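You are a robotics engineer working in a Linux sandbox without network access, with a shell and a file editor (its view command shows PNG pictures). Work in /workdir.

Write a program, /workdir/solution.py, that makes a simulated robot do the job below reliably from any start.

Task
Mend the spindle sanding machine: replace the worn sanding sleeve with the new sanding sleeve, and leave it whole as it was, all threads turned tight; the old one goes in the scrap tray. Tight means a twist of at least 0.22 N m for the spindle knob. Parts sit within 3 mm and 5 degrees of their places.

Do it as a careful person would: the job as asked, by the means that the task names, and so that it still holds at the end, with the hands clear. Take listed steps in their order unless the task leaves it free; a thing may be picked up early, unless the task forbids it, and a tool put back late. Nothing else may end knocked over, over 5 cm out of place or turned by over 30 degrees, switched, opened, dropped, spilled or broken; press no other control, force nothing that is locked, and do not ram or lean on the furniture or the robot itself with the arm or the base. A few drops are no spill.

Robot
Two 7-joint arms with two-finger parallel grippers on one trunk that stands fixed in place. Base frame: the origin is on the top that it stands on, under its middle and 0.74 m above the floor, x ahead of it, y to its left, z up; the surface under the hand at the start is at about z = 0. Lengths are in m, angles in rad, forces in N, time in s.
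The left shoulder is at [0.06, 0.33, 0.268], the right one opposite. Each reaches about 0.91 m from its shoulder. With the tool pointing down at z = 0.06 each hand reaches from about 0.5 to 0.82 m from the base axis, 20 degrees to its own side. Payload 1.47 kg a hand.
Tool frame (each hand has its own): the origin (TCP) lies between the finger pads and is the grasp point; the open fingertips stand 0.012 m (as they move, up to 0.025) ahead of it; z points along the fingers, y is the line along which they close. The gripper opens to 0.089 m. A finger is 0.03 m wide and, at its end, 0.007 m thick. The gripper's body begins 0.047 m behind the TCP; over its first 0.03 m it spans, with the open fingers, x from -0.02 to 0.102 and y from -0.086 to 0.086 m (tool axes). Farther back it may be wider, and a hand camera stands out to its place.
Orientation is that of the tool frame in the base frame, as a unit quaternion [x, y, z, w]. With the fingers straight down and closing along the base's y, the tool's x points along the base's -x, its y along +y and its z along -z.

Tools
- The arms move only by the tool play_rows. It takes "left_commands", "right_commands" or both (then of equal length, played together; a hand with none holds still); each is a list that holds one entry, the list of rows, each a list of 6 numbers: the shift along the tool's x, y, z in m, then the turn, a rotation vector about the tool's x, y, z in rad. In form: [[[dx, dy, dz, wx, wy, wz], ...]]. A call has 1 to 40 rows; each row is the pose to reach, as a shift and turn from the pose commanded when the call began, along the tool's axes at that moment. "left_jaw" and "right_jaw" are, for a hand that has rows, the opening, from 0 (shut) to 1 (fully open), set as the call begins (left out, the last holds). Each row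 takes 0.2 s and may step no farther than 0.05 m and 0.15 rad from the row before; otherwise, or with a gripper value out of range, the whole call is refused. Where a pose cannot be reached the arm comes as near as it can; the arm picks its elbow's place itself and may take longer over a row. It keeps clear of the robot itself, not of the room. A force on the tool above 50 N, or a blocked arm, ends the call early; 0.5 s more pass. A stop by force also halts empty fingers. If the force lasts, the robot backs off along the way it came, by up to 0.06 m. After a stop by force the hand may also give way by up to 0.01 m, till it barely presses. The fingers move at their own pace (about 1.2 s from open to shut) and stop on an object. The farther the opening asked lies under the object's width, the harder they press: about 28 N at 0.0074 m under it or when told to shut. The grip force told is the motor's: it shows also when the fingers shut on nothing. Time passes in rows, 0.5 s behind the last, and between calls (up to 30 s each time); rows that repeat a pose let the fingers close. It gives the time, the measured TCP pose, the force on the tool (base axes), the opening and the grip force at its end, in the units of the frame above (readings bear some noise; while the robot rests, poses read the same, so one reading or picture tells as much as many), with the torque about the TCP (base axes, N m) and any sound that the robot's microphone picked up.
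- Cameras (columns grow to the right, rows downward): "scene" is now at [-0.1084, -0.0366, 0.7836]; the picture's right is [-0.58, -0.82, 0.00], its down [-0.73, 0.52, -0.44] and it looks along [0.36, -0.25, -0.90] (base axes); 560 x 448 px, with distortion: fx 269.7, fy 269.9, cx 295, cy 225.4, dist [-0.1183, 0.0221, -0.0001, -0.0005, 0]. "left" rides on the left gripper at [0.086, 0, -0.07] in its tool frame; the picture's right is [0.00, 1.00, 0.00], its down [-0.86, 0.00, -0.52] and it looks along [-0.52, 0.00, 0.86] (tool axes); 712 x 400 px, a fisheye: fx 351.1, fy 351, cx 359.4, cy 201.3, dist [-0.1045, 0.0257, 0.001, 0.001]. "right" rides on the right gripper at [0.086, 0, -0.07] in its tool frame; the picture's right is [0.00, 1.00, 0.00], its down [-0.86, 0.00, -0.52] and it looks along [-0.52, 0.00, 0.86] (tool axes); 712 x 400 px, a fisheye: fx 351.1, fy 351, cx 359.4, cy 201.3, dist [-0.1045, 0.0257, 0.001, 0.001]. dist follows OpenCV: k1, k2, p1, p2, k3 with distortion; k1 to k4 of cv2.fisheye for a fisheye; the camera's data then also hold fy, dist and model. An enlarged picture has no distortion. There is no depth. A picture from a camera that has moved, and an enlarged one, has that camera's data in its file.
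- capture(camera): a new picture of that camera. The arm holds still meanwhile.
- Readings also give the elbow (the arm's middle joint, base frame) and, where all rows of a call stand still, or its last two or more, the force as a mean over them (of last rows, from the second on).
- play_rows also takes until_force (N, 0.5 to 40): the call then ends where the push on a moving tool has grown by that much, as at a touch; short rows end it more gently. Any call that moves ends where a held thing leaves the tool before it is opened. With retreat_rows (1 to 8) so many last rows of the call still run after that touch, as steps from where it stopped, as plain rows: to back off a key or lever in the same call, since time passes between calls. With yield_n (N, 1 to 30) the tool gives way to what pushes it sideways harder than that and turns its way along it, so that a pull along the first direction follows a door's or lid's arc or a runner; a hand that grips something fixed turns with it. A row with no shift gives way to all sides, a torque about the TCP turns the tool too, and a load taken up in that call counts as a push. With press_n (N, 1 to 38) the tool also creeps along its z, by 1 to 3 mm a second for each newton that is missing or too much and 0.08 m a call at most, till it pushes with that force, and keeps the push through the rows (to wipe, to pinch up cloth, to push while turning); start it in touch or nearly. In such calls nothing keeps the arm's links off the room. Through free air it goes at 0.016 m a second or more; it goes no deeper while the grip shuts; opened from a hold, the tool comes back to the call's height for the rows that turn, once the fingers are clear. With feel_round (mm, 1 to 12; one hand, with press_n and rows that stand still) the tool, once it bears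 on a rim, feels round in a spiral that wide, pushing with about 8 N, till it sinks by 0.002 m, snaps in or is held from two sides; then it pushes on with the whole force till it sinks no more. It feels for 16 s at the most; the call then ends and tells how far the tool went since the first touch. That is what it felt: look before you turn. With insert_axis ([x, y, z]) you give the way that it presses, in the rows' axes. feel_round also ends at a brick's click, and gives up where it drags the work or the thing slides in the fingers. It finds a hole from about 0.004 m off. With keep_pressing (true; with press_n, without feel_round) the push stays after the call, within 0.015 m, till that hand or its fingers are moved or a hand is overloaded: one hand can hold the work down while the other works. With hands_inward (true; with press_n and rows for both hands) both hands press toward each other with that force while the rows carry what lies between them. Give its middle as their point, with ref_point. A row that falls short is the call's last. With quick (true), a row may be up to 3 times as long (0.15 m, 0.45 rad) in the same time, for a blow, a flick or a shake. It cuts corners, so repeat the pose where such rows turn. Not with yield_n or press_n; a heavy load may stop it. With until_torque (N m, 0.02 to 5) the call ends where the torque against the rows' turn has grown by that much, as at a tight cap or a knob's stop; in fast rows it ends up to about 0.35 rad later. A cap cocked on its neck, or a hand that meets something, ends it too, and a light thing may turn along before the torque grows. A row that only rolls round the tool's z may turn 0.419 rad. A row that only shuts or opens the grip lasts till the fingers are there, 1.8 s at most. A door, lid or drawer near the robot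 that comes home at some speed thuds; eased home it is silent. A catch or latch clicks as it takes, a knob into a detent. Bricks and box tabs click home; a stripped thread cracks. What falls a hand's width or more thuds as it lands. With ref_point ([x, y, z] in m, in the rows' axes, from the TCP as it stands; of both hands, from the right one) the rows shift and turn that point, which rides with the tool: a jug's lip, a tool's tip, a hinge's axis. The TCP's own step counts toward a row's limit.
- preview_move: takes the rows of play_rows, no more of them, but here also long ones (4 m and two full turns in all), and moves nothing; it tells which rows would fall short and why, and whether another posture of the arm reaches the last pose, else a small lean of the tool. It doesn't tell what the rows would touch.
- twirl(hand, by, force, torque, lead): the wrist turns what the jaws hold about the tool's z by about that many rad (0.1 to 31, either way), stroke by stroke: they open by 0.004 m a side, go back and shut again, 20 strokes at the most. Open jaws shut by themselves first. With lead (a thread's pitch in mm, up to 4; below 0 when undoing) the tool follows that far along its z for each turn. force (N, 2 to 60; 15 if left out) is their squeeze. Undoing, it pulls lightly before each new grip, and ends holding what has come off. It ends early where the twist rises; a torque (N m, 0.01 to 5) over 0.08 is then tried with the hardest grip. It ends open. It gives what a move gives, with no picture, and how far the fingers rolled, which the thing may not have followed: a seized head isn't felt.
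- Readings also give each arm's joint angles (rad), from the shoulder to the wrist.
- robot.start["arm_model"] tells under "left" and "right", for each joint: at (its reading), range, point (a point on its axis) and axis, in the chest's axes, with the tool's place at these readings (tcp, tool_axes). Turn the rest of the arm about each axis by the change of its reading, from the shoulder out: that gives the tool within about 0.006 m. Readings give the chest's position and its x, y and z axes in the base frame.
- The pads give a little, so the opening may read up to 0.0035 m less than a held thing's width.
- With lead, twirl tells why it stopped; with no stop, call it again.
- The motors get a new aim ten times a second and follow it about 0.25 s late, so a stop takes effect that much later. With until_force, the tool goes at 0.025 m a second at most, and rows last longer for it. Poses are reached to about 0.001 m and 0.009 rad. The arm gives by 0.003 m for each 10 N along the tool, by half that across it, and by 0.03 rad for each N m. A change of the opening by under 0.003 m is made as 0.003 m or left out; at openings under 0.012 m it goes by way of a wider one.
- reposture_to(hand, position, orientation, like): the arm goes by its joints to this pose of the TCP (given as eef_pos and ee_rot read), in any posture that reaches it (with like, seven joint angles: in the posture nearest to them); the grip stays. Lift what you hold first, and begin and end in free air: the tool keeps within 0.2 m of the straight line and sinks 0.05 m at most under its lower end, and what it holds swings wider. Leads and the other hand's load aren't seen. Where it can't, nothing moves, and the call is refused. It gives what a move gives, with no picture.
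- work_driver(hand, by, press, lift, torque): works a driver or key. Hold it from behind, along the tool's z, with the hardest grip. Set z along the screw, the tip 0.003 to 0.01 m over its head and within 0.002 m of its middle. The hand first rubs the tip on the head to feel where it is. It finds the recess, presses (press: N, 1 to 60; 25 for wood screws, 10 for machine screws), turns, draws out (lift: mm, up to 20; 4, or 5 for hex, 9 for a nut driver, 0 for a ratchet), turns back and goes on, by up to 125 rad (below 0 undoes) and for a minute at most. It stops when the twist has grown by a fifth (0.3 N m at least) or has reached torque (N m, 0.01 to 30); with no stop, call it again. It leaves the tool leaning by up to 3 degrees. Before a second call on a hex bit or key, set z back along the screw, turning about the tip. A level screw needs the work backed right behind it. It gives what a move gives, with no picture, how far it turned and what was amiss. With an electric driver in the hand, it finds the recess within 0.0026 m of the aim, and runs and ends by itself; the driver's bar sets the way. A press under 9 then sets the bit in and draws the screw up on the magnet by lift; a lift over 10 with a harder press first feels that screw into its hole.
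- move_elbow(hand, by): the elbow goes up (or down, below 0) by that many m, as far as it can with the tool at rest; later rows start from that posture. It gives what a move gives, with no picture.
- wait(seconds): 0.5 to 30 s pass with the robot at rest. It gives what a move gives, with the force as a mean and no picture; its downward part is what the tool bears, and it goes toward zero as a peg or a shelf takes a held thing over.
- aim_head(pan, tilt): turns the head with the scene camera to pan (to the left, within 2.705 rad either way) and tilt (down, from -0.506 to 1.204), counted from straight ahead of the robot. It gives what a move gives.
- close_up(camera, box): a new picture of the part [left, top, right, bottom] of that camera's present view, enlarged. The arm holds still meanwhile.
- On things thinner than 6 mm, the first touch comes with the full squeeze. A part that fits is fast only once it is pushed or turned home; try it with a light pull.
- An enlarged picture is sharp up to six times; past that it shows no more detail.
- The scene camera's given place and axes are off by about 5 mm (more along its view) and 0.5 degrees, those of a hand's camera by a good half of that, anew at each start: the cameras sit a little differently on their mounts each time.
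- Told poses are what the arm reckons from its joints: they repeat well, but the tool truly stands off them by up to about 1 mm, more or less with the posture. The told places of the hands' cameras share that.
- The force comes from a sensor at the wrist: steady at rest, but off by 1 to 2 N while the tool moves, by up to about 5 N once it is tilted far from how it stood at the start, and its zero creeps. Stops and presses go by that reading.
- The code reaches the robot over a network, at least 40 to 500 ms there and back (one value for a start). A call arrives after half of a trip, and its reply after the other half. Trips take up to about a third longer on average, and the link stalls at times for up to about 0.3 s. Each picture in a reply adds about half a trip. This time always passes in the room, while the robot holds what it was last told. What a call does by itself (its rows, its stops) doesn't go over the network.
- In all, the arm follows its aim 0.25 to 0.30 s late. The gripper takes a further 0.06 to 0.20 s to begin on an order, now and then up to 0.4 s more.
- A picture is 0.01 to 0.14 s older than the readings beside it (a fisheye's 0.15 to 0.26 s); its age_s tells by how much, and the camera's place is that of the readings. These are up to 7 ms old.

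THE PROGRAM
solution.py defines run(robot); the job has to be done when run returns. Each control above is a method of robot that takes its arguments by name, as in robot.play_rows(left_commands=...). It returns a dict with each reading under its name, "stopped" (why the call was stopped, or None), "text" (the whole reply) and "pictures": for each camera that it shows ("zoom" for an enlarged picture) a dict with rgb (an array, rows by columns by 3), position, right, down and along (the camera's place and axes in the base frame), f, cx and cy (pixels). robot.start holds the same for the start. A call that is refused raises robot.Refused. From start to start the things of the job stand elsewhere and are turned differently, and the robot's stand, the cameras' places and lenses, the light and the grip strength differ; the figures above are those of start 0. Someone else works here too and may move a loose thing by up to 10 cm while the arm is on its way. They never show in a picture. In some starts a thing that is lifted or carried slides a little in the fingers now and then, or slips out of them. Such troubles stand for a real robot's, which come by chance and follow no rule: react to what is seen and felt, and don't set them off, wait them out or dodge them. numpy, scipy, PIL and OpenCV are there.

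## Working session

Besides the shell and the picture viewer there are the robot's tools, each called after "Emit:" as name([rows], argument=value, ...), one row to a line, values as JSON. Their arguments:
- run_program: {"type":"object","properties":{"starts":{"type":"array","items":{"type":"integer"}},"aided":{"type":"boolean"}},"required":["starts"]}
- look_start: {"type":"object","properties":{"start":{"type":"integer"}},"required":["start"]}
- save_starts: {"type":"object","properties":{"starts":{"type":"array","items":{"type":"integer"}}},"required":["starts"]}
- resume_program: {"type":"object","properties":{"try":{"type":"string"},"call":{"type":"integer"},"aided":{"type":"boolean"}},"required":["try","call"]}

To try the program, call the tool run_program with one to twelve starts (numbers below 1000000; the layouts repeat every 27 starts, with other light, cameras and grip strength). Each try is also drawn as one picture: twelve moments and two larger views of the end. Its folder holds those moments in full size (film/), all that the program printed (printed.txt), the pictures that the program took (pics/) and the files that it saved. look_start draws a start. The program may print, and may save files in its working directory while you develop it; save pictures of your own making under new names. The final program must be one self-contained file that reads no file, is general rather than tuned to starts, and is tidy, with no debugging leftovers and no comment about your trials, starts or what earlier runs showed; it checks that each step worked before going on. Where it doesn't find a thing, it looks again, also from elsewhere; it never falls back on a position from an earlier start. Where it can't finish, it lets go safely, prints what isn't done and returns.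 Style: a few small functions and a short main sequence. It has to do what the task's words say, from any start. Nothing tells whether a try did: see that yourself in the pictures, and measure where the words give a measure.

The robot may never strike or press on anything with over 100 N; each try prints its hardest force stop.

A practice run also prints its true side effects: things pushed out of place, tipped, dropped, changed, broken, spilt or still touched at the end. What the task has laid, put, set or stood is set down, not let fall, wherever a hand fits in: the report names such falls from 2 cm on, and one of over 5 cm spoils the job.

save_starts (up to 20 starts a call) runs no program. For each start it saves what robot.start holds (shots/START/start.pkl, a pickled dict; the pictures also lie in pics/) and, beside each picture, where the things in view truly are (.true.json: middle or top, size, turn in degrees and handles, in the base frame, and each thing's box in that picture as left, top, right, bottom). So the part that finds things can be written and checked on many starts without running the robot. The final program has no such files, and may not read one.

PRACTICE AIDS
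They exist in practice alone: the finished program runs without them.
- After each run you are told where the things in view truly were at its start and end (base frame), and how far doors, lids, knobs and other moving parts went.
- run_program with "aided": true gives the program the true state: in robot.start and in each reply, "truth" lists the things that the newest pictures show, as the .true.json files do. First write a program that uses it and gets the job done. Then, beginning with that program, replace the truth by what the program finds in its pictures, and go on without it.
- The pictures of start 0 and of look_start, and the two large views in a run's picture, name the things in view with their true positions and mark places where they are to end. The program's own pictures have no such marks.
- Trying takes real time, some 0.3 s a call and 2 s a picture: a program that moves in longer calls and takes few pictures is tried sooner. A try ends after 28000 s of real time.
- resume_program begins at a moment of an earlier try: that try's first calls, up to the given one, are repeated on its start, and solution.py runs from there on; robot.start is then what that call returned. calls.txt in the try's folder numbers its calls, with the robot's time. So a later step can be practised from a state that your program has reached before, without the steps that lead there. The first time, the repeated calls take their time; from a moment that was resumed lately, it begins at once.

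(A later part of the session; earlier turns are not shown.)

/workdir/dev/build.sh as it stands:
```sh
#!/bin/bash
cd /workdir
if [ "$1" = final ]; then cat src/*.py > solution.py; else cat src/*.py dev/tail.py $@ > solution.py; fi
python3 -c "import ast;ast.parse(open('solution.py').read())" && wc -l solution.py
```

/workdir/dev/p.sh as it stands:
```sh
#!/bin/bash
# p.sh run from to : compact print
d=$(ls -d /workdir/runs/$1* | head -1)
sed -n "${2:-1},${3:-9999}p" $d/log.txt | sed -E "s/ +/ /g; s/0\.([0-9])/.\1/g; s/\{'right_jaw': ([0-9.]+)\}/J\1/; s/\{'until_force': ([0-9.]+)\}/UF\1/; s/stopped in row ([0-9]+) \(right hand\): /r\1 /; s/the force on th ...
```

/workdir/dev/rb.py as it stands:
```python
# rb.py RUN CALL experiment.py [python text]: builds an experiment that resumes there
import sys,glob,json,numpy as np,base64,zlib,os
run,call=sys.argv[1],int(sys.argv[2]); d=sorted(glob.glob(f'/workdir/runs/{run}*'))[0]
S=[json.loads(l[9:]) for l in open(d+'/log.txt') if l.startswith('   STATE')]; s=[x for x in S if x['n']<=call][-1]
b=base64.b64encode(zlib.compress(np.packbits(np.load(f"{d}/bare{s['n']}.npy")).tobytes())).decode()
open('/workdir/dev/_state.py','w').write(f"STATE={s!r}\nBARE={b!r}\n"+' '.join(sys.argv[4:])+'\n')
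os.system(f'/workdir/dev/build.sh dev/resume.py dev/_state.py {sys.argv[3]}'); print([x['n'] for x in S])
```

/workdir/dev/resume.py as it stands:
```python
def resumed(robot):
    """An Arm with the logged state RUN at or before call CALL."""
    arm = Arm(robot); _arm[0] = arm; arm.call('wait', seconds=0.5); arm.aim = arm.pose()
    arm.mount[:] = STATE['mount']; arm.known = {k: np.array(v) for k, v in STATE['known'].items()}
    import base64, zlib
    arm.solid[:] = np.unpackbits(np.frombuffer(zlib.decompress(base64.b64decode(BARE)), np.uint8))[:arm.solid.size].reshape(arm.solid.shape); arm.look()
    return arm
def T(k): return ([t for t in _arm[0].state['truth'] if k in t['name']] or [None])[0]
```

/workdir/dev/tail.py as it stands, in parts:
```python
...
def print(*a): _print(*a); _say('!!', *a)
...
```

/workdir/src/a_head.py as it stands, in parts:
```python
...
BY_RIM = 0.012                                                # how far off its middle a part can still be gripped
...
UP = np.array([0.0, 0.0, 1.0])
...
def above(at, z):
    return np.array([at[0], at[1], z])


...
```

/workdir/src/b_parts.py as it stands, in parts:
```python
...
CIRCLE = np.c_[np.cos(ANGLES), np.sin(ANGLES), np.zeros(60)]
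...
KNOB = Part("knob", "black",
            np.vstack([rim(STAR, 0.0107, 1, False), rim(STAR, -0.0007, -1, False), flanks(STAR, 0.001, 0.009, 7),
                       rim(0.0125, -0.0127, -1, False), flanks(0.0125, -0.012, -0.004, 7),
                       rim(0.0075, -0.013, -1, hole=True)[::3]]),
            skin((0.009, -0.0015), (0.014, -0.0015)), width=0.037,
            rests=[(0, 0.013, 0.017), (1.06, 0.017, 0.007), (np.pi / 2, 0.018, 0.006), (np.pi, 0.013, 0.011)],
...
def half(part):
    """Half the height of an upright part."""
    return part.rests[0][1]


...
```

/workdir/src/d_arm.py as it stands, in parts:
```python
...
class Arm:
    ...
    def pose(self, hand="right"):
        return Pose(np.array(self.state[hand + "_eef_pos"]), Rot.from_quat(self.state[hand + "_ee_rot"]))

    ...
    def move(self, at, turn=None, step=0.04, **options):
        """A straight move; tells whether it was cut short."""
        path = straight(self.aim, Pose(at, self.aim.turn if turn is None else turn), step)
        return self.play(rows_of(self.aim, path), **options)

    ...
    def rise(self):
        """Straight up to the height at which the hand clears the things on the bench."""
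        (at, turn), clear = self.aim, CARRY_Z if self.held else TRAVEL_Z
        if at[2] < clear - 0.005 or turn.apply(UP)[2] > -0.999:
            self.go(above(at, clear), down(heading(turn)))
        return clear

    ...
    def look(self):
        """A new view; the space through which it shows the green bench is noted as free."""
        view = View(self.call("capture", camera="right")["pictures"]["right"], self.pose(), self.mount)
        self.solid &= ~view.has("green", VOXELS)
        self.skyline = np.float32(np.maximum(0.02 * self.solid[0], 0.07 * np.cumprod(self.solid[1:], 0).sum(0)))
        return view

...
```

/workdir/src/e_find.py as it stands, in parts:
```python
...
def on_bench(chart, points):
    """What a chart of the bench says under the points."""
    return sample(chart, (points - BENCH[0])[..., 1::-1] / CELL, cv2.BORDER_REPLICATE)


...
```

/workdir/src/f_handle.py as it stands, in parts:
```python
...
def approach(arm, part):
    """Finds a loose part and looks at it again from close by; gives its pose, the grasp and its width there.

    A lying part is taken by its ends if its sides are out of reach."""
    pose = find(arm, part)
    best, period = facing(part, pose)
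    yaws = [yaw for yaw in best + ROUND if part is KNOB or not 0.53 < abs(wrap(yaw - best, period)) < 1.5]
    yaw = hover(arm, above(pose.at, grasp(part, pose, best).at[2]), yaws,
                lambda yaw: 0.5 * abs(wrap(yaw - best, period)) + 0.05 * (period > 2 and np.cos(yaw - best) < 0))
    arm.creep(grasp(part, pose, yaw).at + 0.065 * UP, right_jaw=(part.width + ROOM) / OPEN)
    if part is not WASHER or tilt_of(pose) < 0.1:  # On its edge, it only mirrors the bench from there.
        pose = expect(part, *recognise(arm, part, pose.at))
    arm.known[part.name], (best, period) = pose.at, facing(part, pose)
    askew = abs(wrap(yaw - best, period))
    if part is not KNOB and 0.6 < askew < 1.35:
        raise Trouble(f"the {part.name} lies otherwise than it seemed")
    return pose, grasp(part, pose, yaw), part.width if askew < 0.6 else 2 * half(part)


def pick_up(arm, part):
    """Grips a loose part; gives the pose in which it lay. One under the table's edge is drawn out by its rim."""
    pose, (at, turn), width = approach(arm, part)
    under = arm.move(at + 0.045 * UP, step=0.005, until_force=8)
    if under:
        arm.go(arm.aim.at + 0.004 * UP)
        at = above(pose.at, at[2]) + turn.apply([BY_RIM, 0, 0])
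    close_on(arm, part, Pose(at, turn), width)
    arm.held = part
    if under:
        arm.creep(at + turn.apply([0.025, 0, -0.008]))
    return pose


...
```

```bash
cd /workdir; W=175 dev/p.sh 061_start31 1 150 | grep -v "close_up\|preview every"
```

```text
 #1 wait0 {'seconds': .5} t=174.3 p=[.2997 .0396 .3001] yaw=-.202 z=[-.002 0. ] F=[-.5, .0, -.6] T=.0 w=.0743 q=[-.5, -.2, .5] e=.57 
 #2 capture new [.098, -.057, .038]/0 drum[.29, -.195, .149]/0 spin[.289, -.068, .018]/90 worn[.29, -.195, .106]/0
== fetch knob t=174.3
 STATE {"n": 2, "mount": [-.0014017269003245545, .0017204470606141374, .0006156874353372256, .0037479574318651145, .0029253312241404347], "known": {"machine": [.29025377520445
== pick_up knob t=174.3
 #3 play11 t=177.3 p=[.3003 .0399 .3003] yaw=.993 z=[ .004 -.003] F=[-.3, .0, -.4] T=-.01 w=.0743 q=[-.5, -.1, .4] e=.56 
 #4 capture new [.098, -.057, .038]/0 drum[.29, -.195, .149]/0 spin[.289, -.068, .018]/90 worn[.29, -.195, .106]/0
 * examine knob .00 (.0s)
 #6 capture new [.098, -.057, .038]/0 drum[.29, -.195, .149]/0 spin[.289, -.068, .018]/90 worn[.29, -.195, .106]/0
 * search knob n=31650 [ .5552 .285 -.065 .017 ] (4.1s)
 #7 play4 t=183.2 p=[ .2849 -.0653 .2996] yaw=.865 z=[ .001 -.002] F=[-.3, -.4, -.7] T=.0 w=.0743 q=[-.4, -.5, .3] e=.55 
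 #8 capture new [.098, -.057, .038]/0 drum[.29, -.195, .149]/0 spin[.289, -.068, .018]/90 worn[.29, -.195, .106]/0
 * examine knob .58 [ .2882 -.0687 .018 ] tilt=90 hd=-1.01 (4.7s)
 #11 play5 t=189.8 p=[ .2887 -.068 .3 ] yaw=1.343 z=[ .001 -.002] F=[-.4, -.1, -.6] T=-.01 w=.0743 q=[-.3, -.5, .2] e=.55 
 #12 play40 {'until_force': 8, 'right_jaw': .66} t=199.2 p=[ .2908 -.0595 .0896] yaw=1.343 z=[ .001 -.002] F=[-.4, -.4, -.5] T=.02 w=.0584 q=[-.3, -.1, .3] e=.56 
 #13 capture new [.098, -.057, .038]/0 drum[.29, -.195, .149]/0 spin[.289, -.068, .018]/90 worn[.29, -.195, .106]/0
 * examine knob .60 [ .2886 -.0684 .018 ] tilt=90 hd=-1.00 (5.1s)
 #15 play6 UF8 t=205.6 p=[ .2912 -.0588 .0891] yaw=1.340 z=[ .004 -.002] F=[-1.2, -.3, 1.6] T=.0 w=.0584 q=[-.3, -.1, .3] e=.56 STOP r3 force
 #16 play2 t=206.6 p=[ .2912 -.0591 .0922] yaw=1.340 z=[ .003 -0. ] F=[-.4, -.1, -.7] T=.0 w=.0584 q=[-.3, -.1, .3] e=.56 
 #17 play2 J.66 t=207.6 p=[ .291 -.0572 .0921] yaw=1.351 z=[ .001 -.002] F=[-.5, -.2, -.6] T=.0 w=.0584 q=[-.3, -.1, .3] e=.56 
 #18 play15 UF8 t=211.2 p=[ .2906 -.0571 .024 ] yaw=1.350 z=[ .001 -.002] F=[-.4, -.1, -.3] T=.0 w=.0584 q=[-.3, .1, .3] e=.56 
 #19 play1 J.0 t=212.6 p=[ .2906 -.057 .0242] yaw=1.351 z=[-.001 .002] F=[-.2, -.2, -.1] T=.0 w=.0407 q=[-.3, .1, .3] e=.56 
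!! Mishap: the fingers missed the knob.
== let_go t=212.6
 #20 play1 J.84 t=214.1 p=[ .2897 -.0564 .0236] yaw=1.355 z=[-.003 0. ] F=[-1.8, 1.9, -1.7] T=.06 w=.0747 q=[-.3, .1, .3] e=.56 
 #21 play8 t=216.3 p=[ .2911 -.057 .2997] yaw=1.351 z=[-.001 .004] F=[-.6, -.5, -.5] T=.0 w=.0752 q=[-.3, -.4, .3] e=.56 
== fetch knob t=216.3
 STATE {"n": 21, "mount": [-.0014017269003245545, .0017204470606141374, .0006156874353372256, .0037479574318651145, .0029253312241404347], "known": {"machine": [.2902537752044
== pick_up knob t=216.3
 #22 play4 t=217.7 p=[ .2895 -.0687 .2996] yaw=1.649 z=[-.003 .003] F=[-.5, -.2, -.4] T=.01 w=.0752 q=[-.2, -.5, .2] e=.55 
 #23 capture new [.098, -.057, .038]/0 drum[.29, -.198, .149]/0 spin[.291, -.069, .018]/90 worn[.29, -.197, .106]/0
 * examine knob .59 [ .2903 -.0693 .018 ] tilt=90 hd=-1.06 (5.0s)
 #26 play2 t=224.0 p=[ .2907 -.0695 .3005] yaw=1.555 z=[0. 0.] F=[-.4, -.5, -.3] T=.01 w=.0752 q=[-.3, -.5, .2] e=.55 
 #27 play40 {'until_force': 8, 'right_jaw': .66} t=233.4 p=[ .2909 -.0593 .089 ] yaw=1.555 z=[-0. -.003] F=[-.2, -.4, -.4] T=.0 w=.0591 q=[-.3, -.1, .3] e=.56 
 #28 capture new [.098, -.057, .038]/0 drum[.29, -.198, .149]/0 spin[.291, -.069, .018]/90 worn[.29, -.197, .106]/0
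 * examine knob .47 [ .2899 -.0697 .018 ] tilt=90 hd=-1.10 (6.0s)
 #30 play6 UF8 t=241.5 p=[ .2903 -.0599 .069 ] yaw=1.555 z=[-0. -.003] F=[-.3, -.2, -.2] T=.0 w=.0591 q=[-.3, -.1, .3] e=.56 
 #31 play2 J.66 t=242.5 p=[ .2904 -.0598 .0692] yaw=1.555 z=[-0. -.003] F=[-.3, -.3, -.3] T=.0 w=.0591 q=[-.3, -.1, .3] e=.56 
 #32 play11 UF8 t=245.3 p=[ .29 -.06 .0238] yaw=1.562 z=[-0. -.003] F=[-.1, -.4, -.4] T=.02 w=.0591 q=[-.3, .1, .3] e=.56 
 #33 play1 J.0 t=247.2 p=[ .2898 -.0597 .0253] yaw=1.562 z=[-.001 -.001] F=[-1.2, .5, 2.9] T=-.01 w=.0253 q=[-.3, .1, .3] e=.56 
== stand_up knob t=247.2
 #34 play7 t=249.6 p=[ .2905 -.0608 .2588] yaw=1.565 z=[-.001 -.001] F=[-.4, -.4, -.8] T=.0 w=.0253 q=[-.3, -.4, .2] e=.56 
 #35 play8 t=251.8 p=[.2095 .0394 .2593] yaw=2.384 z=[.001 .002] F=[-.3, -.4, -.8] T=.0 w=.0253 q=[-.4, -.3, .3] e=.56 
 #36 capture HELD [-16.9 .3 -9.7]/90 new [.098, -.057, .038]/0 drum[.289, -.211, .149]/0 spin[.222, .028, .252]/90 worn[.289, -.211, .106]/0
 #38 play2 t=253.0 p=[.2102 .0403 .2602] yaw=2.382 z=[.001 .002] F=[-.1, -.4, -.9] T=-.01 w=.0253 q=[-.4, -.3, .3] e=.56 
 #39 play40 UF8 t=262.0 p=[.2098 .0399 .0548] yaw=2.379 z=[-.001 .003] F=[-.3, -.4, -.7] T=.01 w=.0253 q=[-.4, .1, .4] e=.55 
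 #40 play23 UF4 t=266.0 p=[.21 .0401 .0256] yaw=2.379 z=[.001 .002] F=[-.4, -.6, .3] T=-.01 w=.0253 q=[-.4, .2, .4] e=.55 STOP r17 force
 #41 play1 J.53 t=267.2 p=[.21 .0401 .0255] yaw=2.379 z=[.001 .002] F=[-.6, -.4, -.3] T=.0 w=.0476 q=[-.4, .2, .4] e=.55 
 #42 play5 t=268.8 p=[.2098 .0399 .0956] yaw=2.384 z=[.001 .002] F=[-.5, -.2, -.1] T=.01 w=.0476 q=[-.4, -.0, .4] e=.56 
== pick_up knob t=268.8
 #43 play7 t=27.8 p=[.2099 .0397 .3005] yaw=2.384 z=[-.002 .001] F=[-.3, -.2, -.2] T=-.01 w=.0476 q=[-.4, -.3, .4] e=.56 
 #44 play11 t=273.6 p=[.2101 .04 .2995] yaw=1.191 z=[-.002 -.001] F=[-.4, -.3, -.2] T=.0 w=.0476 q=[-.6, -.3, .5] e=.56 
 #45 capture new [.098, -.057, .038]/0 drum[.289, -.211, .149]/0 spin[.221, .029, .018]/90 worn[.289, -.211, .106]/0
 * examine knob .68 [.2218 .0283 .018 ] tilt=90 hd=-.75 (2.3s)
 #48 play4 t=277.6 p=[.222 .029 .2997] yaw=.823 z=[-.002 -.001] F=[-.5, -.4, -.2] T=.0 w=.0476 q=[-.6, -.3, .5] e=.56 
 #49 play40 {'until_force': 8, 'right_jaw': .66} t=287.0 p=[.229 .0364 .0895] yaw=.821 z=[-.002 -.001] F=[-.4, -.3, -.4] T=.0 w=.0584 q=[-.6, .0, .6] e=.56 
 #50 capture new [.098, -.057, .038]/0 drum[.289, -.211, .149]/0 spin[.221, .029, .018]/90 worn[.289, -.211, .106]/0
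 * examine knob 1.01 [.2213 .0287 .018 ] tilt=90 hd=-.76 (3.5s)
 #52 play6 UF8 t=292.6 p=[.2286 .0357 .0694] yaw=.821 z=[-.002 -.001] F=[-.3, -.4, -.3] T=.0 w=.0584 q=[-.6, .1, .6] e=.56 
 #53 play2 J.66 t=293.6 p=[.2286 .0357 .0696] yaw=.821 z=[-.002 -.001] F=[-.4, -.2, -.4] T=.01 w=.0584 q=[-.6, .1, .6] e=.56 
 #54 play11 UF8 t=296.4 p=[.2281 .0357 .0237] yaw=.821 z=[-.002 -.001] F=[-.5, -.4, -.3] T=.0 w=.0584 q=[-.6, .2, .5] e=.54 
 #55 play1 J.0 t=298.3 p=[.2282 .0356 .0241] yaw=.821 z=[-.002 -.001] F=[-.4, -.5, .1] T=-.01 w=.0421 q=[-.6, .2, .5] e=.54 
== stand_up knob t=298.3
 #56 play7 t=301.0 p=[.2283 .0362 .2597] yaw=.823 z=[-.002 -.001] F=[-.5, -.3, -.7] T=.0 w=.0421 q=[-.6, -.3, .6] e=.56 
 #57 play9 t=303.5 p=[.33 .1 .2598] yaw=-.194 z=[0. 0.] F=[-.4, -.4, -.5] T=.0 w=.0421 q=[-.6, .1, .6] e=.55 
 #58 capture HELD [ -9.2 -.2 -11.2]/90 new [.098, -.057, .038]/0 drum[.289, -.211, .149]/0 spin[.321, .102, .254]/90 worn[.289, -.211, .106]/0
 #60 play2 t=304.7 p=[.33 .0999 .2597] yaw=-.194 z=[0. 0.] F=[-.3, -.4, -.5] T=.0 w=.0421 q=[-.6, .1, .6] e=.55 
 #61 play40 UF8 t=313.7 p=[.3302 .1 .0551] yaw=-.194 z=[0. 0.] F=[-.4, -.3, -.5] T=.0 w=.0421 q=[-.5, .4, .5] e=.52 
 #62 play23 UF4 t=318.0 p=[.3297 .0998 .024 ] yaw=-.194 z=[-0. -.002] F=[-.5, -.3, .3] T=-.01 w=.0421 q=[-.5, .5, .5] e=.50 STOP r19 force
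 #63 play1 J.72 t=319.4 p=[.3297 .0998 .0239] yaw=-.194 z=[-0. -.002] F=[-.5, -.3, -.1] T=-.01 w=.0637 q=[-.5, .5, .5] e=.50 
 #64 play5 t=321.0 p=[.3299 .0992 .0943] yaw=-.194 z=[0. 0.] F=[-.6, -.4, -.4] T=.0 w=.0637 q=[-.5, .3, .5] e=.53 
== pick_up knob t=321.0
 #65 play7 t=323.0 p=[.3293 .0993 .3003] yaw=-.192 z=[0. 0.] F=[-.4, -.3, -.2] T=.0 w=.0637 q=[-.5, .1, .6] e=.55 
 #66 play11 t=325.9 p=[.3302 .0999 .2996] yaw=1.015 z=[-.002 -.001] F=[-.4, -.2, -.2] T=.0 w=.0637 q=[-.6, .1, .6] e=.55 
 #67 capture new [.098, -.057, .038]/0 drum[.289, -.211, .149]/0 spin[.32, .102, .018]/90 worn[.289, -.211, .106]/0
 * examine knob .66 [.3197 .1015 .018 ] tilt=90 hd=-1.80 (2.3s)
 #70 play16 t=332.4 p=[.3198 .1015 .3 ] yaw=2.923 z=[.004 .002] F=[-.4, -.3, -.4] T=.0 w=.0637 q=[-.7, .1, .8] e=.56 
 #71 play40 {'until_force': 8, 'right_jaw': .66} t=341.8 p=[.3097 .104 .0888] yaw=2.921 z=[.004 .002] F=[-.5, -.1, .0] T=.01 w=.0589 q=[-.7, .4, .7] e=.53 
 #72 capture new [.098, -.057, .038]/0 drum[.289, -.211, .149]/0 spin[.32, .102, .018]/90 worn[.289, -.211, .106]/0
 * examine knob .83 [.3205 .1019 .018 ] tilt=90 hd=-1.78 (3.1s)
 #74 play5 UF8 t=346.7 p=[.3107 .1039 .0689] yaw=2.921 z=[.004 .002] F=[-.6, -.3, -.1] T=-.01 w=.0589 q=[-.6, .4, .7] e=.52 
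 #75 play2 J.66 t=347.7 p=[.3106 .1039 .069 ] yaw=2.921 z=[.004 .002] F=[-.6, -.3, -.1] T=.0 w=.0589 q=[-.6, .4, .7] e=.52 
 #76 play10 UF8 t=35.3 p=[.3111 .1039 .024 ] yaw=2.917 z=[0. .002] F=[-.5, -.2, -.4] T=-.01 w=.0589 q=[-.6, .5, .6] e=.50 
 #77 play1 J.0 t=352.2 p=[.3111 .1039 .0241] yaw=2.917 z=[0. .002] F=[-.5, -.3, -.1] T=-.01 w=.0421 q=[-.6, .5, .6] e=.50 
== stand_up knob t=352.2
 #78 play7 t=354.7 p=[.3108 .104 .2594] yaw=2.919 z=[-.002 .002] F=[-.5, .1, -.6] T=.0 w=.0421 q=[-.8, .1, .8] e=.55 
 #79 play23 t=359.8 p=[.2325 .0576 .2601] yaw=.088 z=[ 0. -.002] F=[-.7, .0, -.6] T=.01 w=.0421 q=[-.9, -.3, .8] e=.56 
 #80 play8 t=362.0 p=[.21 .0399 .2601] yaw=-.815 z=[ 0. -.004] F=[-.5, .0, -.6] T=.0 w=.0421 q=[-1.1, -.5, .9] e=.54 
 #81 capture HELD [ -9.3 -.5 -1.9]/90 new [.098, -.057, .038]/0 drum[.289, -.211, .149]/0 spin[.204, .047, .254]/90 worn[.289, -.211, .106]/0
 #82 preview right hand would fall short: row 3, 4 (row 3: the arm would meet the robot's body; short by .0 m and .332 rad; another posture of the arm reaches the last pos
 #83 play23 t=367.8 p=[.1597 .066 .26 ] yaw=2.030 z=[0. 0.] F=[-.2, .0, -.4] T=-.01 w=.0421 q=[-.7, -.3, .6] e=.56 
 #84 play5 t=369.4 p=[.1506 .0702 .2598] yaw=2.547 z=[-.001 .002] F=[-.4, -.1, -.7] T=-.01 w=.0421 q=[-.6, -.3, .6] e=.56 
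 #85 capture HELD [ -9.9 .4 -11.2]/90 new [.098, -.057, .038]/0 drum[.289, -.211, .149]/0 spin[.159, .065, .254]/90 worn[.289, -.211, .106]/0
 #87 play11 t=372.4 p=[.1506 .0702 .2597] yaw=2.534 z=[-.789 .529] F=[-.4, .0, -.7] T=-.03 w=.0421 q=[-.6, -.1, .0] e=.56 
 #88 play40 UF8 t=381.4 p=[.1497 .0704 .0555] yaw=2.539 z=[-.787 .53 ] F=[-.3, .0, -.7] T=-.02 w=.0421 q=[-.6, .5, .1] e=.50 
 #89 play23 UF4 t=385.3 p=[.1507 .0708 .0274] yaw=2.539 z=[-.787 .53 ] F=[.0, -.2, .6] T=-.05 w=.0421 q=[-.6, .6, .1] e=.49 STOP r17 force
 #90 play1 J.72 t=386.5 p=[.1498 .0698 .0274] yaw=2.539 z=[-.787 .53 ] F=[-.3, -.1, -.2] T=-.03 w=.0637 q=[-.6, .6, .1] e=.48 
 #91 play5 t=388.1 p=[.2056 .0333 .0498] yaw=2.538 z=[-.785 .533] F=[-.2, -.2, -.4] T=-.04 w=.0637 q=[-.6, .5, .0] e=.49 
== pick_up knob t=388.1
 #92 play11 t=39.9 p=[.2055 .0327 .3003] yaw=2.540 z=[.006 .005] F=[-.5, -.2, -.2] T=-.01 w=.0637 q=[-.4, -.3, .4] e=.56 
 #93 play11 t=393.7 p=[.1501 .0703 .2999] yaw=1.351 z=[-.002 -.001] F=[-.3, -.1, -.2] T=.0 w=.0637 q=[-.7, -.3, .6] e=.56 
 #94 capture new [.098, -.057, .038]/0 drum[.289, -.211, .149]/0 spin[.154, .067, .013]/0 worn[.289, -.211, .106]/0
 * examine knob .83 [.1547 .0666 .013 ] tilt=0 hd=-.05 (2.9s)
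 #97 play4 t=398.4 p=[.1542 .066 .2996] yaw=1.001 z=[.004 .002] F=[-.4, -.3, -.3] T=.0 w=.0637 q=[-.7, -.3, .6] e=.56 
 #98 play40 {'until_force': 8, 'right_jaw': .66} t=407.4 p=[.1542 .0667 .095 ] yaw=1.001 z=[.004 .002] F=[-.5, -.5, -.1] T=-.01 w=.0589 q=[-.8, .0, .8] e=.56 
 #99 capture new [.098, -.057, .038]/0 drum[.289, -.211, .149]/0 spin[.154, .067, .013]/0 worn[.289, -.211, .106]/0
 * examine knob .83 [.1545 .0668 .013 ] tilt=0 hd=-.05 (3.3s)
 #101 play6 UF8 t=412.8 p=[.1539 .0667 .0748] yaw=.999 z=[.004 0. ] F=[-.4, -.3, -.3] T=.0 w=.0589 q=[-.7, .1, .7] e=.56 
 #102 play2 J.66 t=413.8 p=[.1539 .0668 .0749] yaw=1.001 z=[.004 0. ] F=[-.3, -.4, -.2] T=.0 w=.0589 q=[-.7, .1, .7] e=.56 
 #103 play10 UF8 t=416.4 p=[.154 .0665 .0302] yaw=.999 z=[-.003 .005] F=[-.4, -.4, -.2] T=.0 w=.0589 q=[-.7, .2, .7] e=.54 
 #104 play1 J.0 t=417.9 p=[.1541 .0663 .0301] yaw=.999 z=[-.003 .005] F=[-.4, -.5, .0] T=.0 w=.0363 q=[-.7, .2, .7] e=.54 
== park knob t=417.9
 #105 play7 t=42.2 p=[.1543 .0671 .2599] yaw=.999 z=[ .003 -.001] F=[-.2, -.4, -.5] T=.01 w=.0363 q=[-.7, -.3, .6] e=.56 
 #106 play13 t=423.4 p=[.2705 .1305 .2598] yaw=-.454 z=[-.004 .001] F=[-.5, -.5, -.6] T=.0 w=.0363 q=[-.7, .1, .7] e=.55 
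 #107 capture HELD [.7 .2 .8]/1 new [.098, -.057, .038]/0 drum[.289, -.211, .149]/0 spin[.271, .13, .242]/1 worn[.289, -.211, .106]/0
 #109 play2 t=424.6 p=[.2703 .1304 .2597] yaw=-.454 z=[-.004 .001] F=[-.6, -.4, -.6] T=-.01 w=.0363 q=[-.7, .1, .7] e=.55 
 #110 play40 UF8 t=433.6 p=[.2691 .13 .0547] yaw=-.454 z=[-.003 -.003] F=[-.5, -.3, -.7] T=.0 w=.0363 q=[-.5, .4, .6] e=.51 
 #111 play23 UF4 t=437.1 p=[.2698 .1303 .0301] yaw=-.454 z=[-.002 -.001] F=[-.3, -.1, .1] T=-.01 w=.0363 q=[-.5, .5, .5] e=.50 STOP r15 force
 #112 play1 J.66 t=438.4 p=[.2698 .1302 .0301] yaw=-.454 z=[-.002 -.001] F=[-.3, -.2, -.1] T=-.01 w=.0584 q=[-.5, .5, .5] e=.50 
 #113 play5 t=44.0 p=[.2696 .1296 .1001] yaw=-.454 z=[-.002 -.001] F=[-.6, -.2, -.2] T=.0 w=.0584 q=[-.6, .3, .6] e=.53 
 #114 play6 t=441.8 p=[.269 .1299 .3004] yaw=-.454 z=[-.004 .001] F=[-.5, -.5, -.3] T=.01 w=.0584 q=[-.6, .1, .7] e=.56 
 #115 play14 t=445.2 p=[.2699 .1298 .2998] yaw=1.139 z=[.002 .004] F=[-.4, -.2, -.2] T=.0 w=.0584 q=[-.7, .1, .7] e=.56 
 #116 capture new [.098, -.057, .038]/0 drum[.289, -.211, .149]/0 spin[.27, .13, .013]/0 worn[.289, -.211, .106]/0
 * examine knob .82 [.2704 .1297 .013 ] tilt=0 hd=.59 (3.4s)
!! True {'name': 'spindle knob', 'centre': [.27, .13, .013], 'size': [.037, .042, .026], 'yaw': 4.0, 'tilt': 0, 'foot_top_z': [.0, .026]}
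```

```bash
cd /workdir; python3 - <<'E'
def sub(f,a,b):
    s=open(f).read(); assert s.count(a)==1,(f,a,s.count(a)); open(f,'w').write(s.replace(a,b))
sub('src/f_handle.py','part.width if askew < 0.6 else 2 * half(part)','np.interp(askew, [0.6, 1.35], [part.width, 2 * half(part)])')
sub('src/f_handle.py','''    under = arm.move(at + 0.045 * UP, step=0.005, until_force=8)
    if under:
''','''    under = pose.at[2] < 0.03 and on_bench(arm.skyline, pose.at + part.width / 2 * CIRCLE).max() > 0.05
    if arm.move(at + 0.045 * UP, step=0.005, until_force=8):
''')
sub('src/f_handle.py','''        at = above(pose.at, at[2]) + turn.apply([BY_RIM, 0, 0])
''','''        at, under = above(pose.at, at[2]) + turn.apply([BY_RIM, 0, 0]), True
''')
E
awk 'length>120' src/*.py; sed -n 18,60p src/f_handle.py
cat > dev/x13.py <<'E'

def run(robot):
    arm = resumed(robot)
    try: pick_up(arm, KNOB); arm.rise(); arm.look()
    except Trouble as e: print('trouble', e)
    print('done', T('knob'), T('machine'))
E
python3 dev/rb.py 058_start31 106 dev/x13.py
```

```text
    """Comes down on a part and grips it where it is that wide."""
    arm.go(above(tool.at, arm.aim.at[2]), tool.turn, right_jaw=min((max(width, part.width) + ROOM) / OPEN, 1.0))
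    arm.creep(*tool)
    arm.grip(part, width)


def approach(arm, part):
    """Finds a loose part and looks at it again from close by; gives its pose, the grasp and its width there.

    A lying part is taken by its ends if its sides are out of reach."""
    pose = find(arm, part)
    best, period = facing(part, pose)
    yaws = [yaw for yaw in best + ROUND if part is KNOB or not 0.53 < abs(wrap(yaw - best, period)) < 1.5]
    yaw = hover(arm, above(pose.at, grasp(part, pose, best).at[2]), yaws,
                lambda yaw: 0.5 * abs(wrap(yaw - best, period)) + 0.05 * (period > 2 and np.cos(yaw - best) < 0))
    arm.creep(grasp(part, pose, yaw).at + 0.065 * UP, right_jaw=(part.width + ROOM) / OPEN)
    if part is not WASHER or tilt_of(pose) < 0.1:  # On its edge, it only mirrors the bench from there.
        pose = expect(part, *recognise(arm, part, pose.at))
    arm.known[part.name], (best, period) = pose.at, facing(part, pose)
    askew = abs(wrap(yaw - best, period))
    if part is not KNOB and 0.6 < askew < 1.35:
        raise Trouble(f"the {part.name} lies otherwise than it seemed")
    return pose, grasp(part, pose, yaw), np.interp(askew, [0.6, 1.35], [part.width, 2 * half(part)])


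def pick_up(arm, part):
    """Grips a loose part; gives the pose in which it lay. One under the table's edge is drawn out by its rim."""
    pose, (at, turn), width = approach(arm, part)
    under = pose.at[2] < 0.03 and on_bench(arm.skyline, pose.at + part.width / 2 * CIRCLE).max() > 0.05
    if arm.move(at + 0.045 * UP, step=0.005, until_force=8):
        arm.go(arm.aim.at + 0.004 * UP)
        at, under = above(pose.at, at[2]) + turn.apply([BY_RIM, 0, 0]), True
    close_on(arm, part, Pose(at, turn), width)
    arm.held = part
    if under:
        arm.creep(at + turn.apply([0.025, 0, -0.008]))
    return pose


def set_down(arm, at, turn):
    """Lowers the held part on to a level place till it touches, lets go and draws back."""
    part = arm.held
    arm.go(above(at, arm.aim.at[2]), turn)
1105 solution.py
[25, 106, 124, 138, 152, 166]
```

Emit:
resume_program(try="058_start31", call=106, aided=true)

```text
start 31: the program ran to its end; ended at 220 s after 22 calls; force stops 0; side effects: spindle knob is still touched; picture: runs/062_start31/film.png
truly, at the start (base frame, m): new sanding sleeve middle [0.098, -0.057, 0.038], turned -150.0 degrees; drum washer middle [0.29, -0.195, 0.149], turned -90.0 degrees; spindle knob middle [0.29, -0.195, 0.166], turned -90.0 degrees; worn sanding sleeve middle [0.29, -0.195, 0.106], turned -90.0 degrees; sleeve tray top [0.275, -0.525, 0.004], turned -88.0 degrees; sander leaflet middle [0.521, -0.156, 0.133], turned -92.0 degrees; scrap tray middle [0.275, -0.525, 0.015], turned -88.0 degrees; spindle sanding machine middle [0.291, -0.195, 0.085], turned -90.0 degrees
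truly, at the end (base frame, m): new sanding sleeve middle [0.098, -0.057, 0.038], turned -150.0 degrees; drum washer middle [0.29, -0.195, 0.149], turned -90.0 degrees; spindle knob middle [0.298, -0.045, 0.254], turned 120.0 degrees; worn sanding sleeve middle [0.29, -0.195, 0.106], turned -90.0 degrees; sleeve tray top [0.275, -0.525, 0.004], turned -88.0 degrees; spindle sanding machine middle [0.292, -0.195, 0.085], turned -90.0 degrees; sander leaflet middle [0.521, -0.156, 0.133], turned -92.0 degrees; smooth mallet cheek middle [0.26, 0.277, 0.01], turned -93.0 degrees; mallet core block middle [0.398, 0.282, 0.01], turned -96.0 degrees
done {'name': 'spindle knob', 'centre': [0.298, -0.045, 0.254], 'size': [0.037, 0.042, 0.026], 'yaw': 120.0, 'tilt': 90, 'foot_top_z': [0.226, 0.281]} {'name': 'spindle sanding machine', 'centre': [0.292, -0.195, 0.085], 'size': [0.23, 0.203, 0.169], 'yaw': -90.0, 'tilt': 0, 'foot_top_z': [0.0, 0.169]}
```

```bash
cd /workdir; dev/build.sh final; python3 -m pyflakes solution.py 2>&1 | head; cp solution.py old/solution_063.py; cp -r src old/src_1305
```

```text
1019 solution.py
python3.13: No module named pyflakes
```

Emit:
run_program(starts=[115,116,117,118,119,120,121,122,123,124,125,126])

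```text
start 115: the program ran to its end; ended at 672 s after 362 calls; force stops 0; side effects: none; picture: runs/063_start115/film.png
truly, at the start (base frame, m): new sanding sleeve middle [0.234, 0.166, 0.038], turned -69.0 degrees; drum washer middle [0.24, -0.195, 0.149], turned -90.0 degrees; spindle knob middle [0.24, -0.195, 0.166], turned -90.0 degrees; worn sanding sleeve middle [0.24, -0.195, 0.106], turned -90.0 degrees; sleeve tray top [0.225, -0.525, 0.004], turned -88.0 degrees; sander leaflet middle [0.515, -0.098, 0.133], turned -93.0 degrees; spindle sanding machine middle [0.241, -0.195, 0.085], turned -90.0 degrees
truly, at the end (base frame, m): new sanding sleeve middle [0.24, -0.195, 0.106], turned 29.0 degrees; drum washer middle [0.241, -0.195, 0.148], turned -162.0 degrees; spindle knob middle [0.24, -0.195, 0.166], turned -140.0 degrees; worn sanding sleeve middle [0.225, -0.525, 0.042], turned 98.0 degrees; sleeve tray top [0.225, -0.525, 0.004], turned -88.0 degrees; scrap tray middle [0.225, -0.525, 0.015], turned -88.0 degrees; spindle sanding machine middle [0.242, -0.195, 0.085], turned -90.0 degrees
The new sleeve is fitted, the knob is tight and the worn sleeve is in the tray.

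start 116: the program ran to its end; ended at 723 s after 393 calls; force stops 0; side effects: none; picture: runs/063_start116/film.png
truly, at the start (base frame, m): new sanding sleeve middle [0.125, 0.001, 0.038], turned -41.0 degrees; drum washer middle [0.24, -0.195, 0.149], turned -90.0 degrees; spindle knob middle [0.24, -0.195, 0.166], turned -90.0 degrees; worn sanding sleeve middle [0.24, -0.195, 0.106], turned -90.0 degrees; sleeve tray top [0.225, -0.525, 0.004], turned -88.0 degrees; sander leaflet middle [0.512, -0.144, 0.133], turned -99.0 degrees; spindle sanding machine middle [0.241, -0.195, 0.085], turned -90.0 degrees
truly, at the end (base frame, m): new sanding sleeve middle [0.24, -0.196, 0.106], turned -54.0 degrees; drum washer middle [0.24, -0.195, 0.148], turned 179.0 degrees; spindle knob middle [0.24, -0.195, 0.166], turned -144.0 degrees; worn sanding sleeve middle [0.226, -0.528, 0.042], turned 158.0 degrees; sleeve tray top [0.225, -0.525, 0.004], turned -88.0 degrees; scrap tray middle [0.225, -0.525, 0.015], turned -88.0 degrees; spindle sanding machine middle [0.242, -0.195, 0.085], turned -91.0 degrees
Mishap: the fingers missed the washer.
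The new sleeve is fitted, the knob is tight and the worn sleeve is in the tray.

start 117: the program ran to its end; ended at 906 s after 402 calls; force stops 0; side effects: none; picture: runs/063_start117/film.png
truly, at the start (base frame, m): new sanding sleeve middle [0.042, -0.111, 0.038], turned -124.0 degrees; drum washer middle [0.24, -0.195, 0.149], turned -90.0 degrees; spindle knob middle [0.24, -0.195, 0.166], turned -90.0 degrees; worn sanding sleeve middle [0.24, -0.195, 0.106], turned -90.0 degrees; sleeve tray top [0.225, -0.525, 0.004], turned -88.0 degrees; sander leaflet middle [0.553, -0.133, 0.133], turned -98.0 degrees; spindle sanding machine middle [0.241, -0.195, 0.085], turned -90.0 degrees; mallet core block middle [0.348, 0.282, 0.01], turned -96.0 degrees
truly, at the end (base frame, m): new sanding sleeve middle [0.241, -0.195, 0.106], turned 63.0 degrees; drum washer middle [0.242, -0.195, 0.148], turned 169.0 degrees; spindle knob middle [0.241, -0.195, 0.166], turned 34.0 degrees; worn sanding sleeve middle [0.225, -0.528, 0.042], turned 143.0 degrees; sleeve tray top [0.225, -0.526, 0.004], turned -88.0 degrees; scrap tray middle [0.225, -0.526, 0.015], turned -88.0 degrees; spindle sanding machine middle [0.243, -0.195, 0.085], turned -91.0 degrees
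The new sleeve is fitted, the knob is tight and the worn sleeve is in the tray.

start 118: the program ran to its end; ended at 749 s after 406 calls; force stops 0; side effects: none; picture: runs/063_start118/film.png
truly, at the start (base frame, m): new sanding sleeve middle [0.19, 0.168, 0.038], turned 139.0 degrees; drum washer middle [0.24, -0.195, 0.149], turned -90.0 degrees; spindle knob middle [0.24, -0.195, 0.166], turned -90.0 degrees; worn sanding sleeve middle [0.24, -0.195, 0.106], turned -90.0 degrees; sleeve tray top [0.225, -0.525, 0.004], turned -88.0 degrees; spindle sanding machine middle [0.241, -0.195, 0.085], turned -90.0 degrees; sander leaflet middle [0.568, -0.135, 0.133], turned -93.0 degrees; scrap tray middle [0.225, -0.525, 0.015], turned -88.0 degrees
truly, at the end (base frame, m): new sanding sleeve middle [0.241, -0.196, 0.106], turned 93.0 degrees; drum washer middle [0.241, -0.197, 0.148], turned 166.0 degrees; spindle knob middle [0.241, -0.196, 0.166], turned 98.0 degrees; worn sanding sleeve middle [0.226, -0.529, 0.042], turned 144.0 degrees; sleeve tray top [0.225, -0.525, 0.004], turned -88.0 degrees; scrap tray middle [0.225, -0.525, 0.015], turned -88.0 degrees; spindle sanding machine middle [0.242, -0.196, 0.085], turned -90.0 degrees
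Mishap: the new sleeve is not where it should be.
The new sleeve is fitted, the knob is tight and the worn sleeve is in the tray.

start 119: the program ran to its end; ended at 719 s after 374 calls; force stops 0; side effects: none; picture: runs/063_start119/film.png
truly, at the start (base frame, m): new sanding sleeve middle [0.14, 0.176, 0.038], turned 179.0 degrees; drum washer middle [0.24, -0.195, 0.149], turned -90.0 degrees; spindle knob middle [0.24, -0.195, 0.166], turned -90.0 degrees; worn sanding sleeve middle [0.24, -0.195, 0.106], turned -90.0 degrees; sleeve tray top [0.225, -0.525, 0.004], turned -88.0 degrees; sander leaflet middle [0.503, -0.23, 0.133], turned -77.0 degrees; spindle sanding machine middle [0.241, -0.195, 0.085], turned -90.0 degrees
truly, at the end (base frame, m): new sanding sleeve middle [0.24, -0.195, 0.106], turned -102.0 degrees; drum washer middle [0.241, -0.195, 0.148], turned -39.0 degrees; spindle knob middle [0.24, -0.195, 0.166], turned -141.0 degrees; worn sanding sleeve middle [0.225, -0.528, 0.042], turned 129.0 degrees; sleeve tray top [0.225, -0.525, 0.004], turned -88.0 degrees; scrap tray middle [0.225, -0.525, 0.015], turned -88.0 degrees; spindle sanding machine middle [0.242, -0.195, 0.085], turned -90.0 degrees
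The new sleeve is fitted, the knob is tight and the worn sleeve is in the tray.

start 120: the program ran to its end; ended at 727 s after 389 calls; force stops 0; side effects: none; picture: runs/063_start120/film.png
truly, at the start (base frame, m): new sanding sleeve middle [0.137, -0.159, 0.038], turned 99.0 degrees; drum washer middle [0.29, -0.195, 0.149], turned -90.0 degrees; spindle knob middle [0.29, -0.195, 0.166], turned -90.0 degrees; worn sanding sleeve middle [0.29, -0.195, 0.106], turned -90.0 degrees; sleeve tray top [0.275, -0.525, 0.004], turned -88.0 degrees; spindle sanding machine middle [0.291, -0.195, 0.085], turned -90.0 degrees; scrap tray middle [0.275, -0.525, 0.015], turned -88.0 degrees; sander leaflet middle [0.569, -0.235, 0.133], turned -89.0 degrees
truly, at the end (base frame, m): new sanding sleeve middle [0.29, -0.195, 0.106], turned -45.0 degrees; drum washer middle [0.291, -0.195, 0.148], turned -51.0 degrees; spindle knob middle [0.29, -0.195, 0.166], turned 29.0 degrees; worn sanding sleeve middle [0.276, -0.524, 0.042], turned 150.0 degrees; sleeve tray top [0.275, -0.525, 0.004], turned -88.0 degrees; scrap tray middle [0.275, -0.525, 0.015], turned -88.0 degrees; spindle sanding machine middle [0.292, -0.195, 0.085], turned -90.0 degrees
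The new sleeve is fitted, the knob is tight and the worn sleeve is in the tray.

start 121: the program ran to its end; ended at 786 s after 414 calls; force stops 0; side effects: none; picture: runs/063_start121/film.png
truly, at the start (base frame, m): new sanding sleeve middle [0.206, 0.031, 0.038], turned -124.0 degrees; drum washer middle [0.24, -0.195, 0.149], turned -90.0 degrees; spindle knob middle [0.24, -0.195, 0.166], turned -90.0 degrees; worn sanding sleeve middle [0.24, -0.195, 0.106], turned -90.0 degrees; sleeve tray top [0.225, -0.525, 0.004], turned -88.0 degrees; sander leaflet middle [0.554, -0.115, 0.133], turned -82.0 degrees; spindle sanding machine middle [0.241, -0.195, 0.085], turned -90.0 degrees; mallet core block middle [0.348, 0.282, 0.01], turned -96.0 degrees
truly, at the end (base frame, m): new sanding sleeve middle [0.24, -0.195, 0.106], turned 175.0 degrees; drum washer middle [0.241, -0.194, 0.148], turned -61.0 degrees; spindle knob middle [0.24, -0.195, 0.166], turned 37.0 degrees; worn sanding sleeve middle [0.226, -0.525, 0.042], turned 114.0 degrees; sleeve tray top [0.225, -0.525, 0.004], turned -88.0 degrees; scrap tray middle [0.225, -0.525, 0.015], turned -88.0 degrees; spindle sanding machine middle [0.242, -0.195, 0.085], turned -90.0 degrees
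Mishap: the washer did not go home.
The new sleeve is fitted, the knob is tight and the worn sleeve is in the tray.

start 122: the program ran to its end; ended at 768 s after 380 calls; force stops 0; side effects: none; picture: runs/063_start122/film.png
truly, at the start (base frame, m): new sanding sleeve middle [0.374, -0.066, 0.038], turned -107.0 degrees; drum washer middle [0.29, -0.295, 0.149], turned -90.0 degrees; spindle knob middle [0.29, -0.295, 0.166], turned -90.0 degrees; worn sanding sleeve middle [0.29, -0.295, 0.106], turned -90.0 degrees; sleeve tray top [0.275, -0.625, 0.004], turned -88.0 degrees; sander leaflet middle [0.568, -0.198, 0.133], turned -95.0 degrees; mallet core block middle [0.398, 0.182, 0.01], turned -96.0 degrees; spindle sanding machine middle [0.291, -0.295, 0.085], turned -90.0 degrees; smooth mallet cheek middle [0.26, 0.177, 0.01], turned -93.0 degrees
truly, at the end (base frame, m): new sanding sleeve middle [0.291, -0.294, 0.106], turned 143.0 degrees; drum washer middle [0.292, -0.295, 0.148], turned 157.0 degrees; spindle knob middle [0.291, -0.295, 0.166], turned -171.0 degrees; worn sanding sleeve middle [0.277, -0.628, 0.042], turned 166.0 degrees; sleeve tray top [0.275, -0.625, 0.004], turned -88.0 degrees; scrap tray middle [0.275, -0.625, 0.015], turned -88.0 degrees; spindle sanding machine middle [0.292, -0.295, 0.085], turned -90.0 degrees
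The new sleeve is fitted, the knob is tight and the worn sleeve is in the tray.

start 123: the program ran to its end; ended at 838 s after 384 calls; force stops 0; side effects: none; picture: runs/063_start123/film.png
truly, at the start (base frame, m): new sanding sleeve middle [0.204, -0.002, 0.038], turned -134.0 degrees; drum washer middle [0.24, -0.195, 0.149], turned -90.0 degrees; spindle knob middle [0.24, -0.195, 0.166], turned -90.0 degrees; worn sanding sleeve middle [0.24, -0.195, 0.106], turned -90.0 degrees; sleeve tray top [0.225, -0.525, 0.004], turned -88.0 degrees; sander leaflet middle [0.511, -0.168, 0.133], turned -101.0 degrees; spindle sanding machine middle [0.241, -0.195, 0.085], turned -90.0 degrees; mallet core block middle [0.348, 0.282, 0.01], turned -96.0 degrees
truly, at the end (base frame, m): new sanding sleeve middle [0.24, -0.195, 0.106], turned -94.0 degrees; drum washer middle [0.241, -0.195, 0.148], turned -154.0 degrees; spindle knob middle [0.24, -0.195, 0.166], turned 96.0 degrees; worn sanding sleeve middle [0.223, -0.524, 0.042], turned 53.0 degrees; sleeve tray top [0.225, -0.525, 0.004], turned -88.0 degrees; scrap tray middle [0.225, -0.525, 0.015], turned -88.0 degrees; spindle sanding machine middle [0.242, -0.195, 0.085], turned -90.0 degrees
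The new sleeve is fitted, the knob is tight and the worn sleeve is in the tray.

start 124: the program ran to its end; ended at 727 s after 380 calls; force stops 0; side effects: none; picture: runs/063_start124/film.png
truly, at the start (base frame, m): new sanding sleeve middle [0.121, -0.117, 0.038], turned 178.0 degrees; drum washer middle [0.29, -0.245, 0.149], turned -90.0 degrees; spindle knob middle [0.29, -0.245, 0.166], turned -90.0 degrees; worn sanding sleeve middle [0.29, -0.245, 0.106], turned -90.0 degrees; sleeve tray top [0.275, -0.575, 0.004], turned -88.0 degrees; spindle sanding machine middle [0.291, -0.245, 0.085], turned -90.0 degrees; sander leaflet middle [0.544, -0.305, 0.133], turned -84.0 degrees; scrap tray middle [0.275, -0.575, 0.015], turned -88.0 degrees
truly, at the end (base frame, m): new sanding sleeve middle [0.29, -0.245, 0.106], turned -174.0 degrees; drum washer middle [0.29, -0.244, 0.148], turned -24.0 degrees; spindle knob middle [0.29, -0.245, 0.166], turned 19.0 degrees; worn sanding sleeve middle [0.276, -0.574, 0.042], turned 160.0 degrees; sleeve tray top [0.275, -0.575, 0.004], turned -88.0 degrees; scrap tray middle [0.275, -0.575, 0.015], turned -88.0 degrees; spindle sanding machine middle [0.292, -0.245, 0.085], turned -90.0 degrees; sander leaflet middle [0.544, -0.305, 0.133], turned -84.0 degrees
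The new sleeve is fitted, the knob is tight and the worn sleeve is in the tray.

start 125: the program ran to its end; ended at 855 s after 394 calls; force stops 0; side effects: none; picture: runs/063_start125/film.png
truly, at the start (base frame, m): new sanding sleeve middle [0.234, 0.184, 0.038], turned -141.0 degrees; drum washer middle [0.24, -0.195, 0.149], turned -90.0 degrees; spindle knob middle [0.24, -0.195, 0.166], turned -90.0 degrees; worn sanding sleeve middle [0.24, -0.195, 0.106], turned -90.0 degrees; sleeve tray top [0.225, -0.525, 0.004], turned -88.0 degrees; sander leaflet middle [0.525, -0.077, 0.133], turned -92.0 degrees; spindle sanding machine middle [0.241, -0.195, 0.085], turned -90.0 degrees
truly, at the end (base frame, m): new sanding sleeve middle [0.24, -0.195, 0.106], turned -76.0 degrees; drum washer middle [0.24, -0.194, 0.148], turned 161.0 degrees; spindle knob middle [0.24, -0.195, 0.166], turned 95.0 degrees; worn sanding sleeve middle [0.226, -0.527, 0.042], turned 143.0 degrees; sleeve tray top [0.225, -0.525, 0.004], turned -88.0 degrees; scrap tray middle [0.225, -0.525, 0.015], turned -88.0 degrees; spindle sanding machine middle [0.241, -0.195, 0.085], turned -90.0 degrees
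The new sleeve is fitted, the knob is tight and the worn sleeve is in the tray.

start 126: the program ran to its end; ended at 820 s after 425 calls; force stops 0; side effects: none; picture: runs/063_start126/film.png
truly, at the start (base frame, m): new sanding sleeve middle [0.059, 0.105, 0.038], turned -41.0 degrees; drum washer middle [0.166, -0.11, 0.149], turned -45.0 degrees; spindle knob middle [0.166, -0.11, 0.166], turned -45.0 degrees; worn sanding sleeve middle [0.166, -0.11, 0.106], turned -45.0 degrees; sleeve tray top [0.389, -0.354, 0.004], turned -43.0 degrees; sander leaflet middle [0.394, 0.065, 0.133], turned -31.0 degrees; spindle sanding machine middle [0.167, -0.109, 0.085], turned -45.0 degrees; scrap tray middle [0.389, -0.354, 0.015], turned -43.0 degrees
truly, at the end (base frame, m): new sanding sleeve middle [0.166, -0.109, 0.106], turned 126.0 degrees; drum washer middle [0.166, -0.109, 0.148], turned 35.0 degrees; spindle knob middle [0.166, -0.109, 0.166], turned 127.0 degrees; worn sanding sleeve middle [0.389, -0.354, 0.042], turned 147.0 degrees; sleeve tray top [0.389, -0.354, 0.004], turned -43.0 degrees; scrap tray middle [0.389, -0.354, 0.015], turned -43.0 degrees; spindle sanding machine middle [0.167, -0.108, 0.085], turned -45.0 degrees
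Mishap: the fingers missed the new sleeve.
Mishap: the new sleeve did not go home.
The new sleeve is fitted, the knob is tight and the worn sleeve is in the tray.
```

```bash
cd /workdir; ls runs/063_start126 runs/063_start126/film | head -40; tail -45 runs/063_start126/calls.txt | cut -c1-220; cat dev/zooms.py
```

```text
runs/063_start126:
calls.txt
film
film.png
pics
printed.txt
solution.py

runs/063_start126/film:
00_0s.png
01_30s.png
02_75s.png
03_100s.png
04_126s.png
05_184s.png
06_244s.png
07_357s.png
08_446s.png
09_558s.png
10_768s.png
11_820s.png
381 748.1 s wait
382 749.2 s wait
383 750.4 s wait
384 751.5 s wait
385 752.6 s wait
386 753.7 s wait
387 754.5 s play_rows
388 755.6 s wait
389 756.8 s wait
390 757.9 s wait
391 759.0 s wait
392 760.1 s wait
393 761.2 s wait
394 762.3 s wait
395 763.6 s wait
396 764.4 s play_rows
397 765.5 s wait
398 766.6 s wait
399 767.7 s wait
400 768.8 s wait
401 770.1 s wait
402 771.2 s wait
403 772.3 s wait
404 773.4 s wait
405 774.2 s play_rows
406 775.3 s wait
407 776.4 s wait
408 777.5 s wait
409 778.6 s wait
410 779.8 s wait
411 780.9 s wait
412 782.0 s wait
413 783.1 s wait
414 784.9 s play_rows
415 786.6 s play_rows
416 788.4 s play_rows
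417 788.5 s capture
418 789.9 s play_rows
419 790.0 s capture
420 791.4 s play_rows
421 794.5 s play_rows
422 794.6 s capture
423 794.9 s close_up
424 819.5 s play_rows
425 819.6 s capture
import cv2,numpy as np,glob,sys
# zooms.py rundir from to [kind]: contact sheet of the program's pictures
d=sorted(glob.glob(f'/workdir/runs/{sys.argv[1]}*'))[0]; a,b=int(sys.argv[2]),int(sys.argv[3]); kind=sys.argv[4] if len(sys.argv)>4 else '*'
fs=[f for f in sorted(glob.glob(f'{d}/pics/*_{kind}.png')) if a<=int(f.split('/')[-1].split('_')[0])<=b][:20]
ims=[]
for f in fs:
    im=cv2.imread(f); h,w=im.shape[:2]; s=300/max(h,w); im=cv2.resize(im,None,fx=s,fy=s,interpolation=cv2.INTER_AREA); im=cv2.copyMakeBorder(im,0,300-im.shape[0],0,300-im.shape[1],0)
    cv2.putText(im,f.split('/')[-1][:-4],(4,16),0,.5,(0,255,255),1); ims.append(im)
while len(ims)%5: ims.append(ims[0]*0)
cv2.imwrite('/workdir/dev/v.png',np.vstack([np.hstack(ims[i:i+5]) for i in range(0,len(ims),5)]))
```

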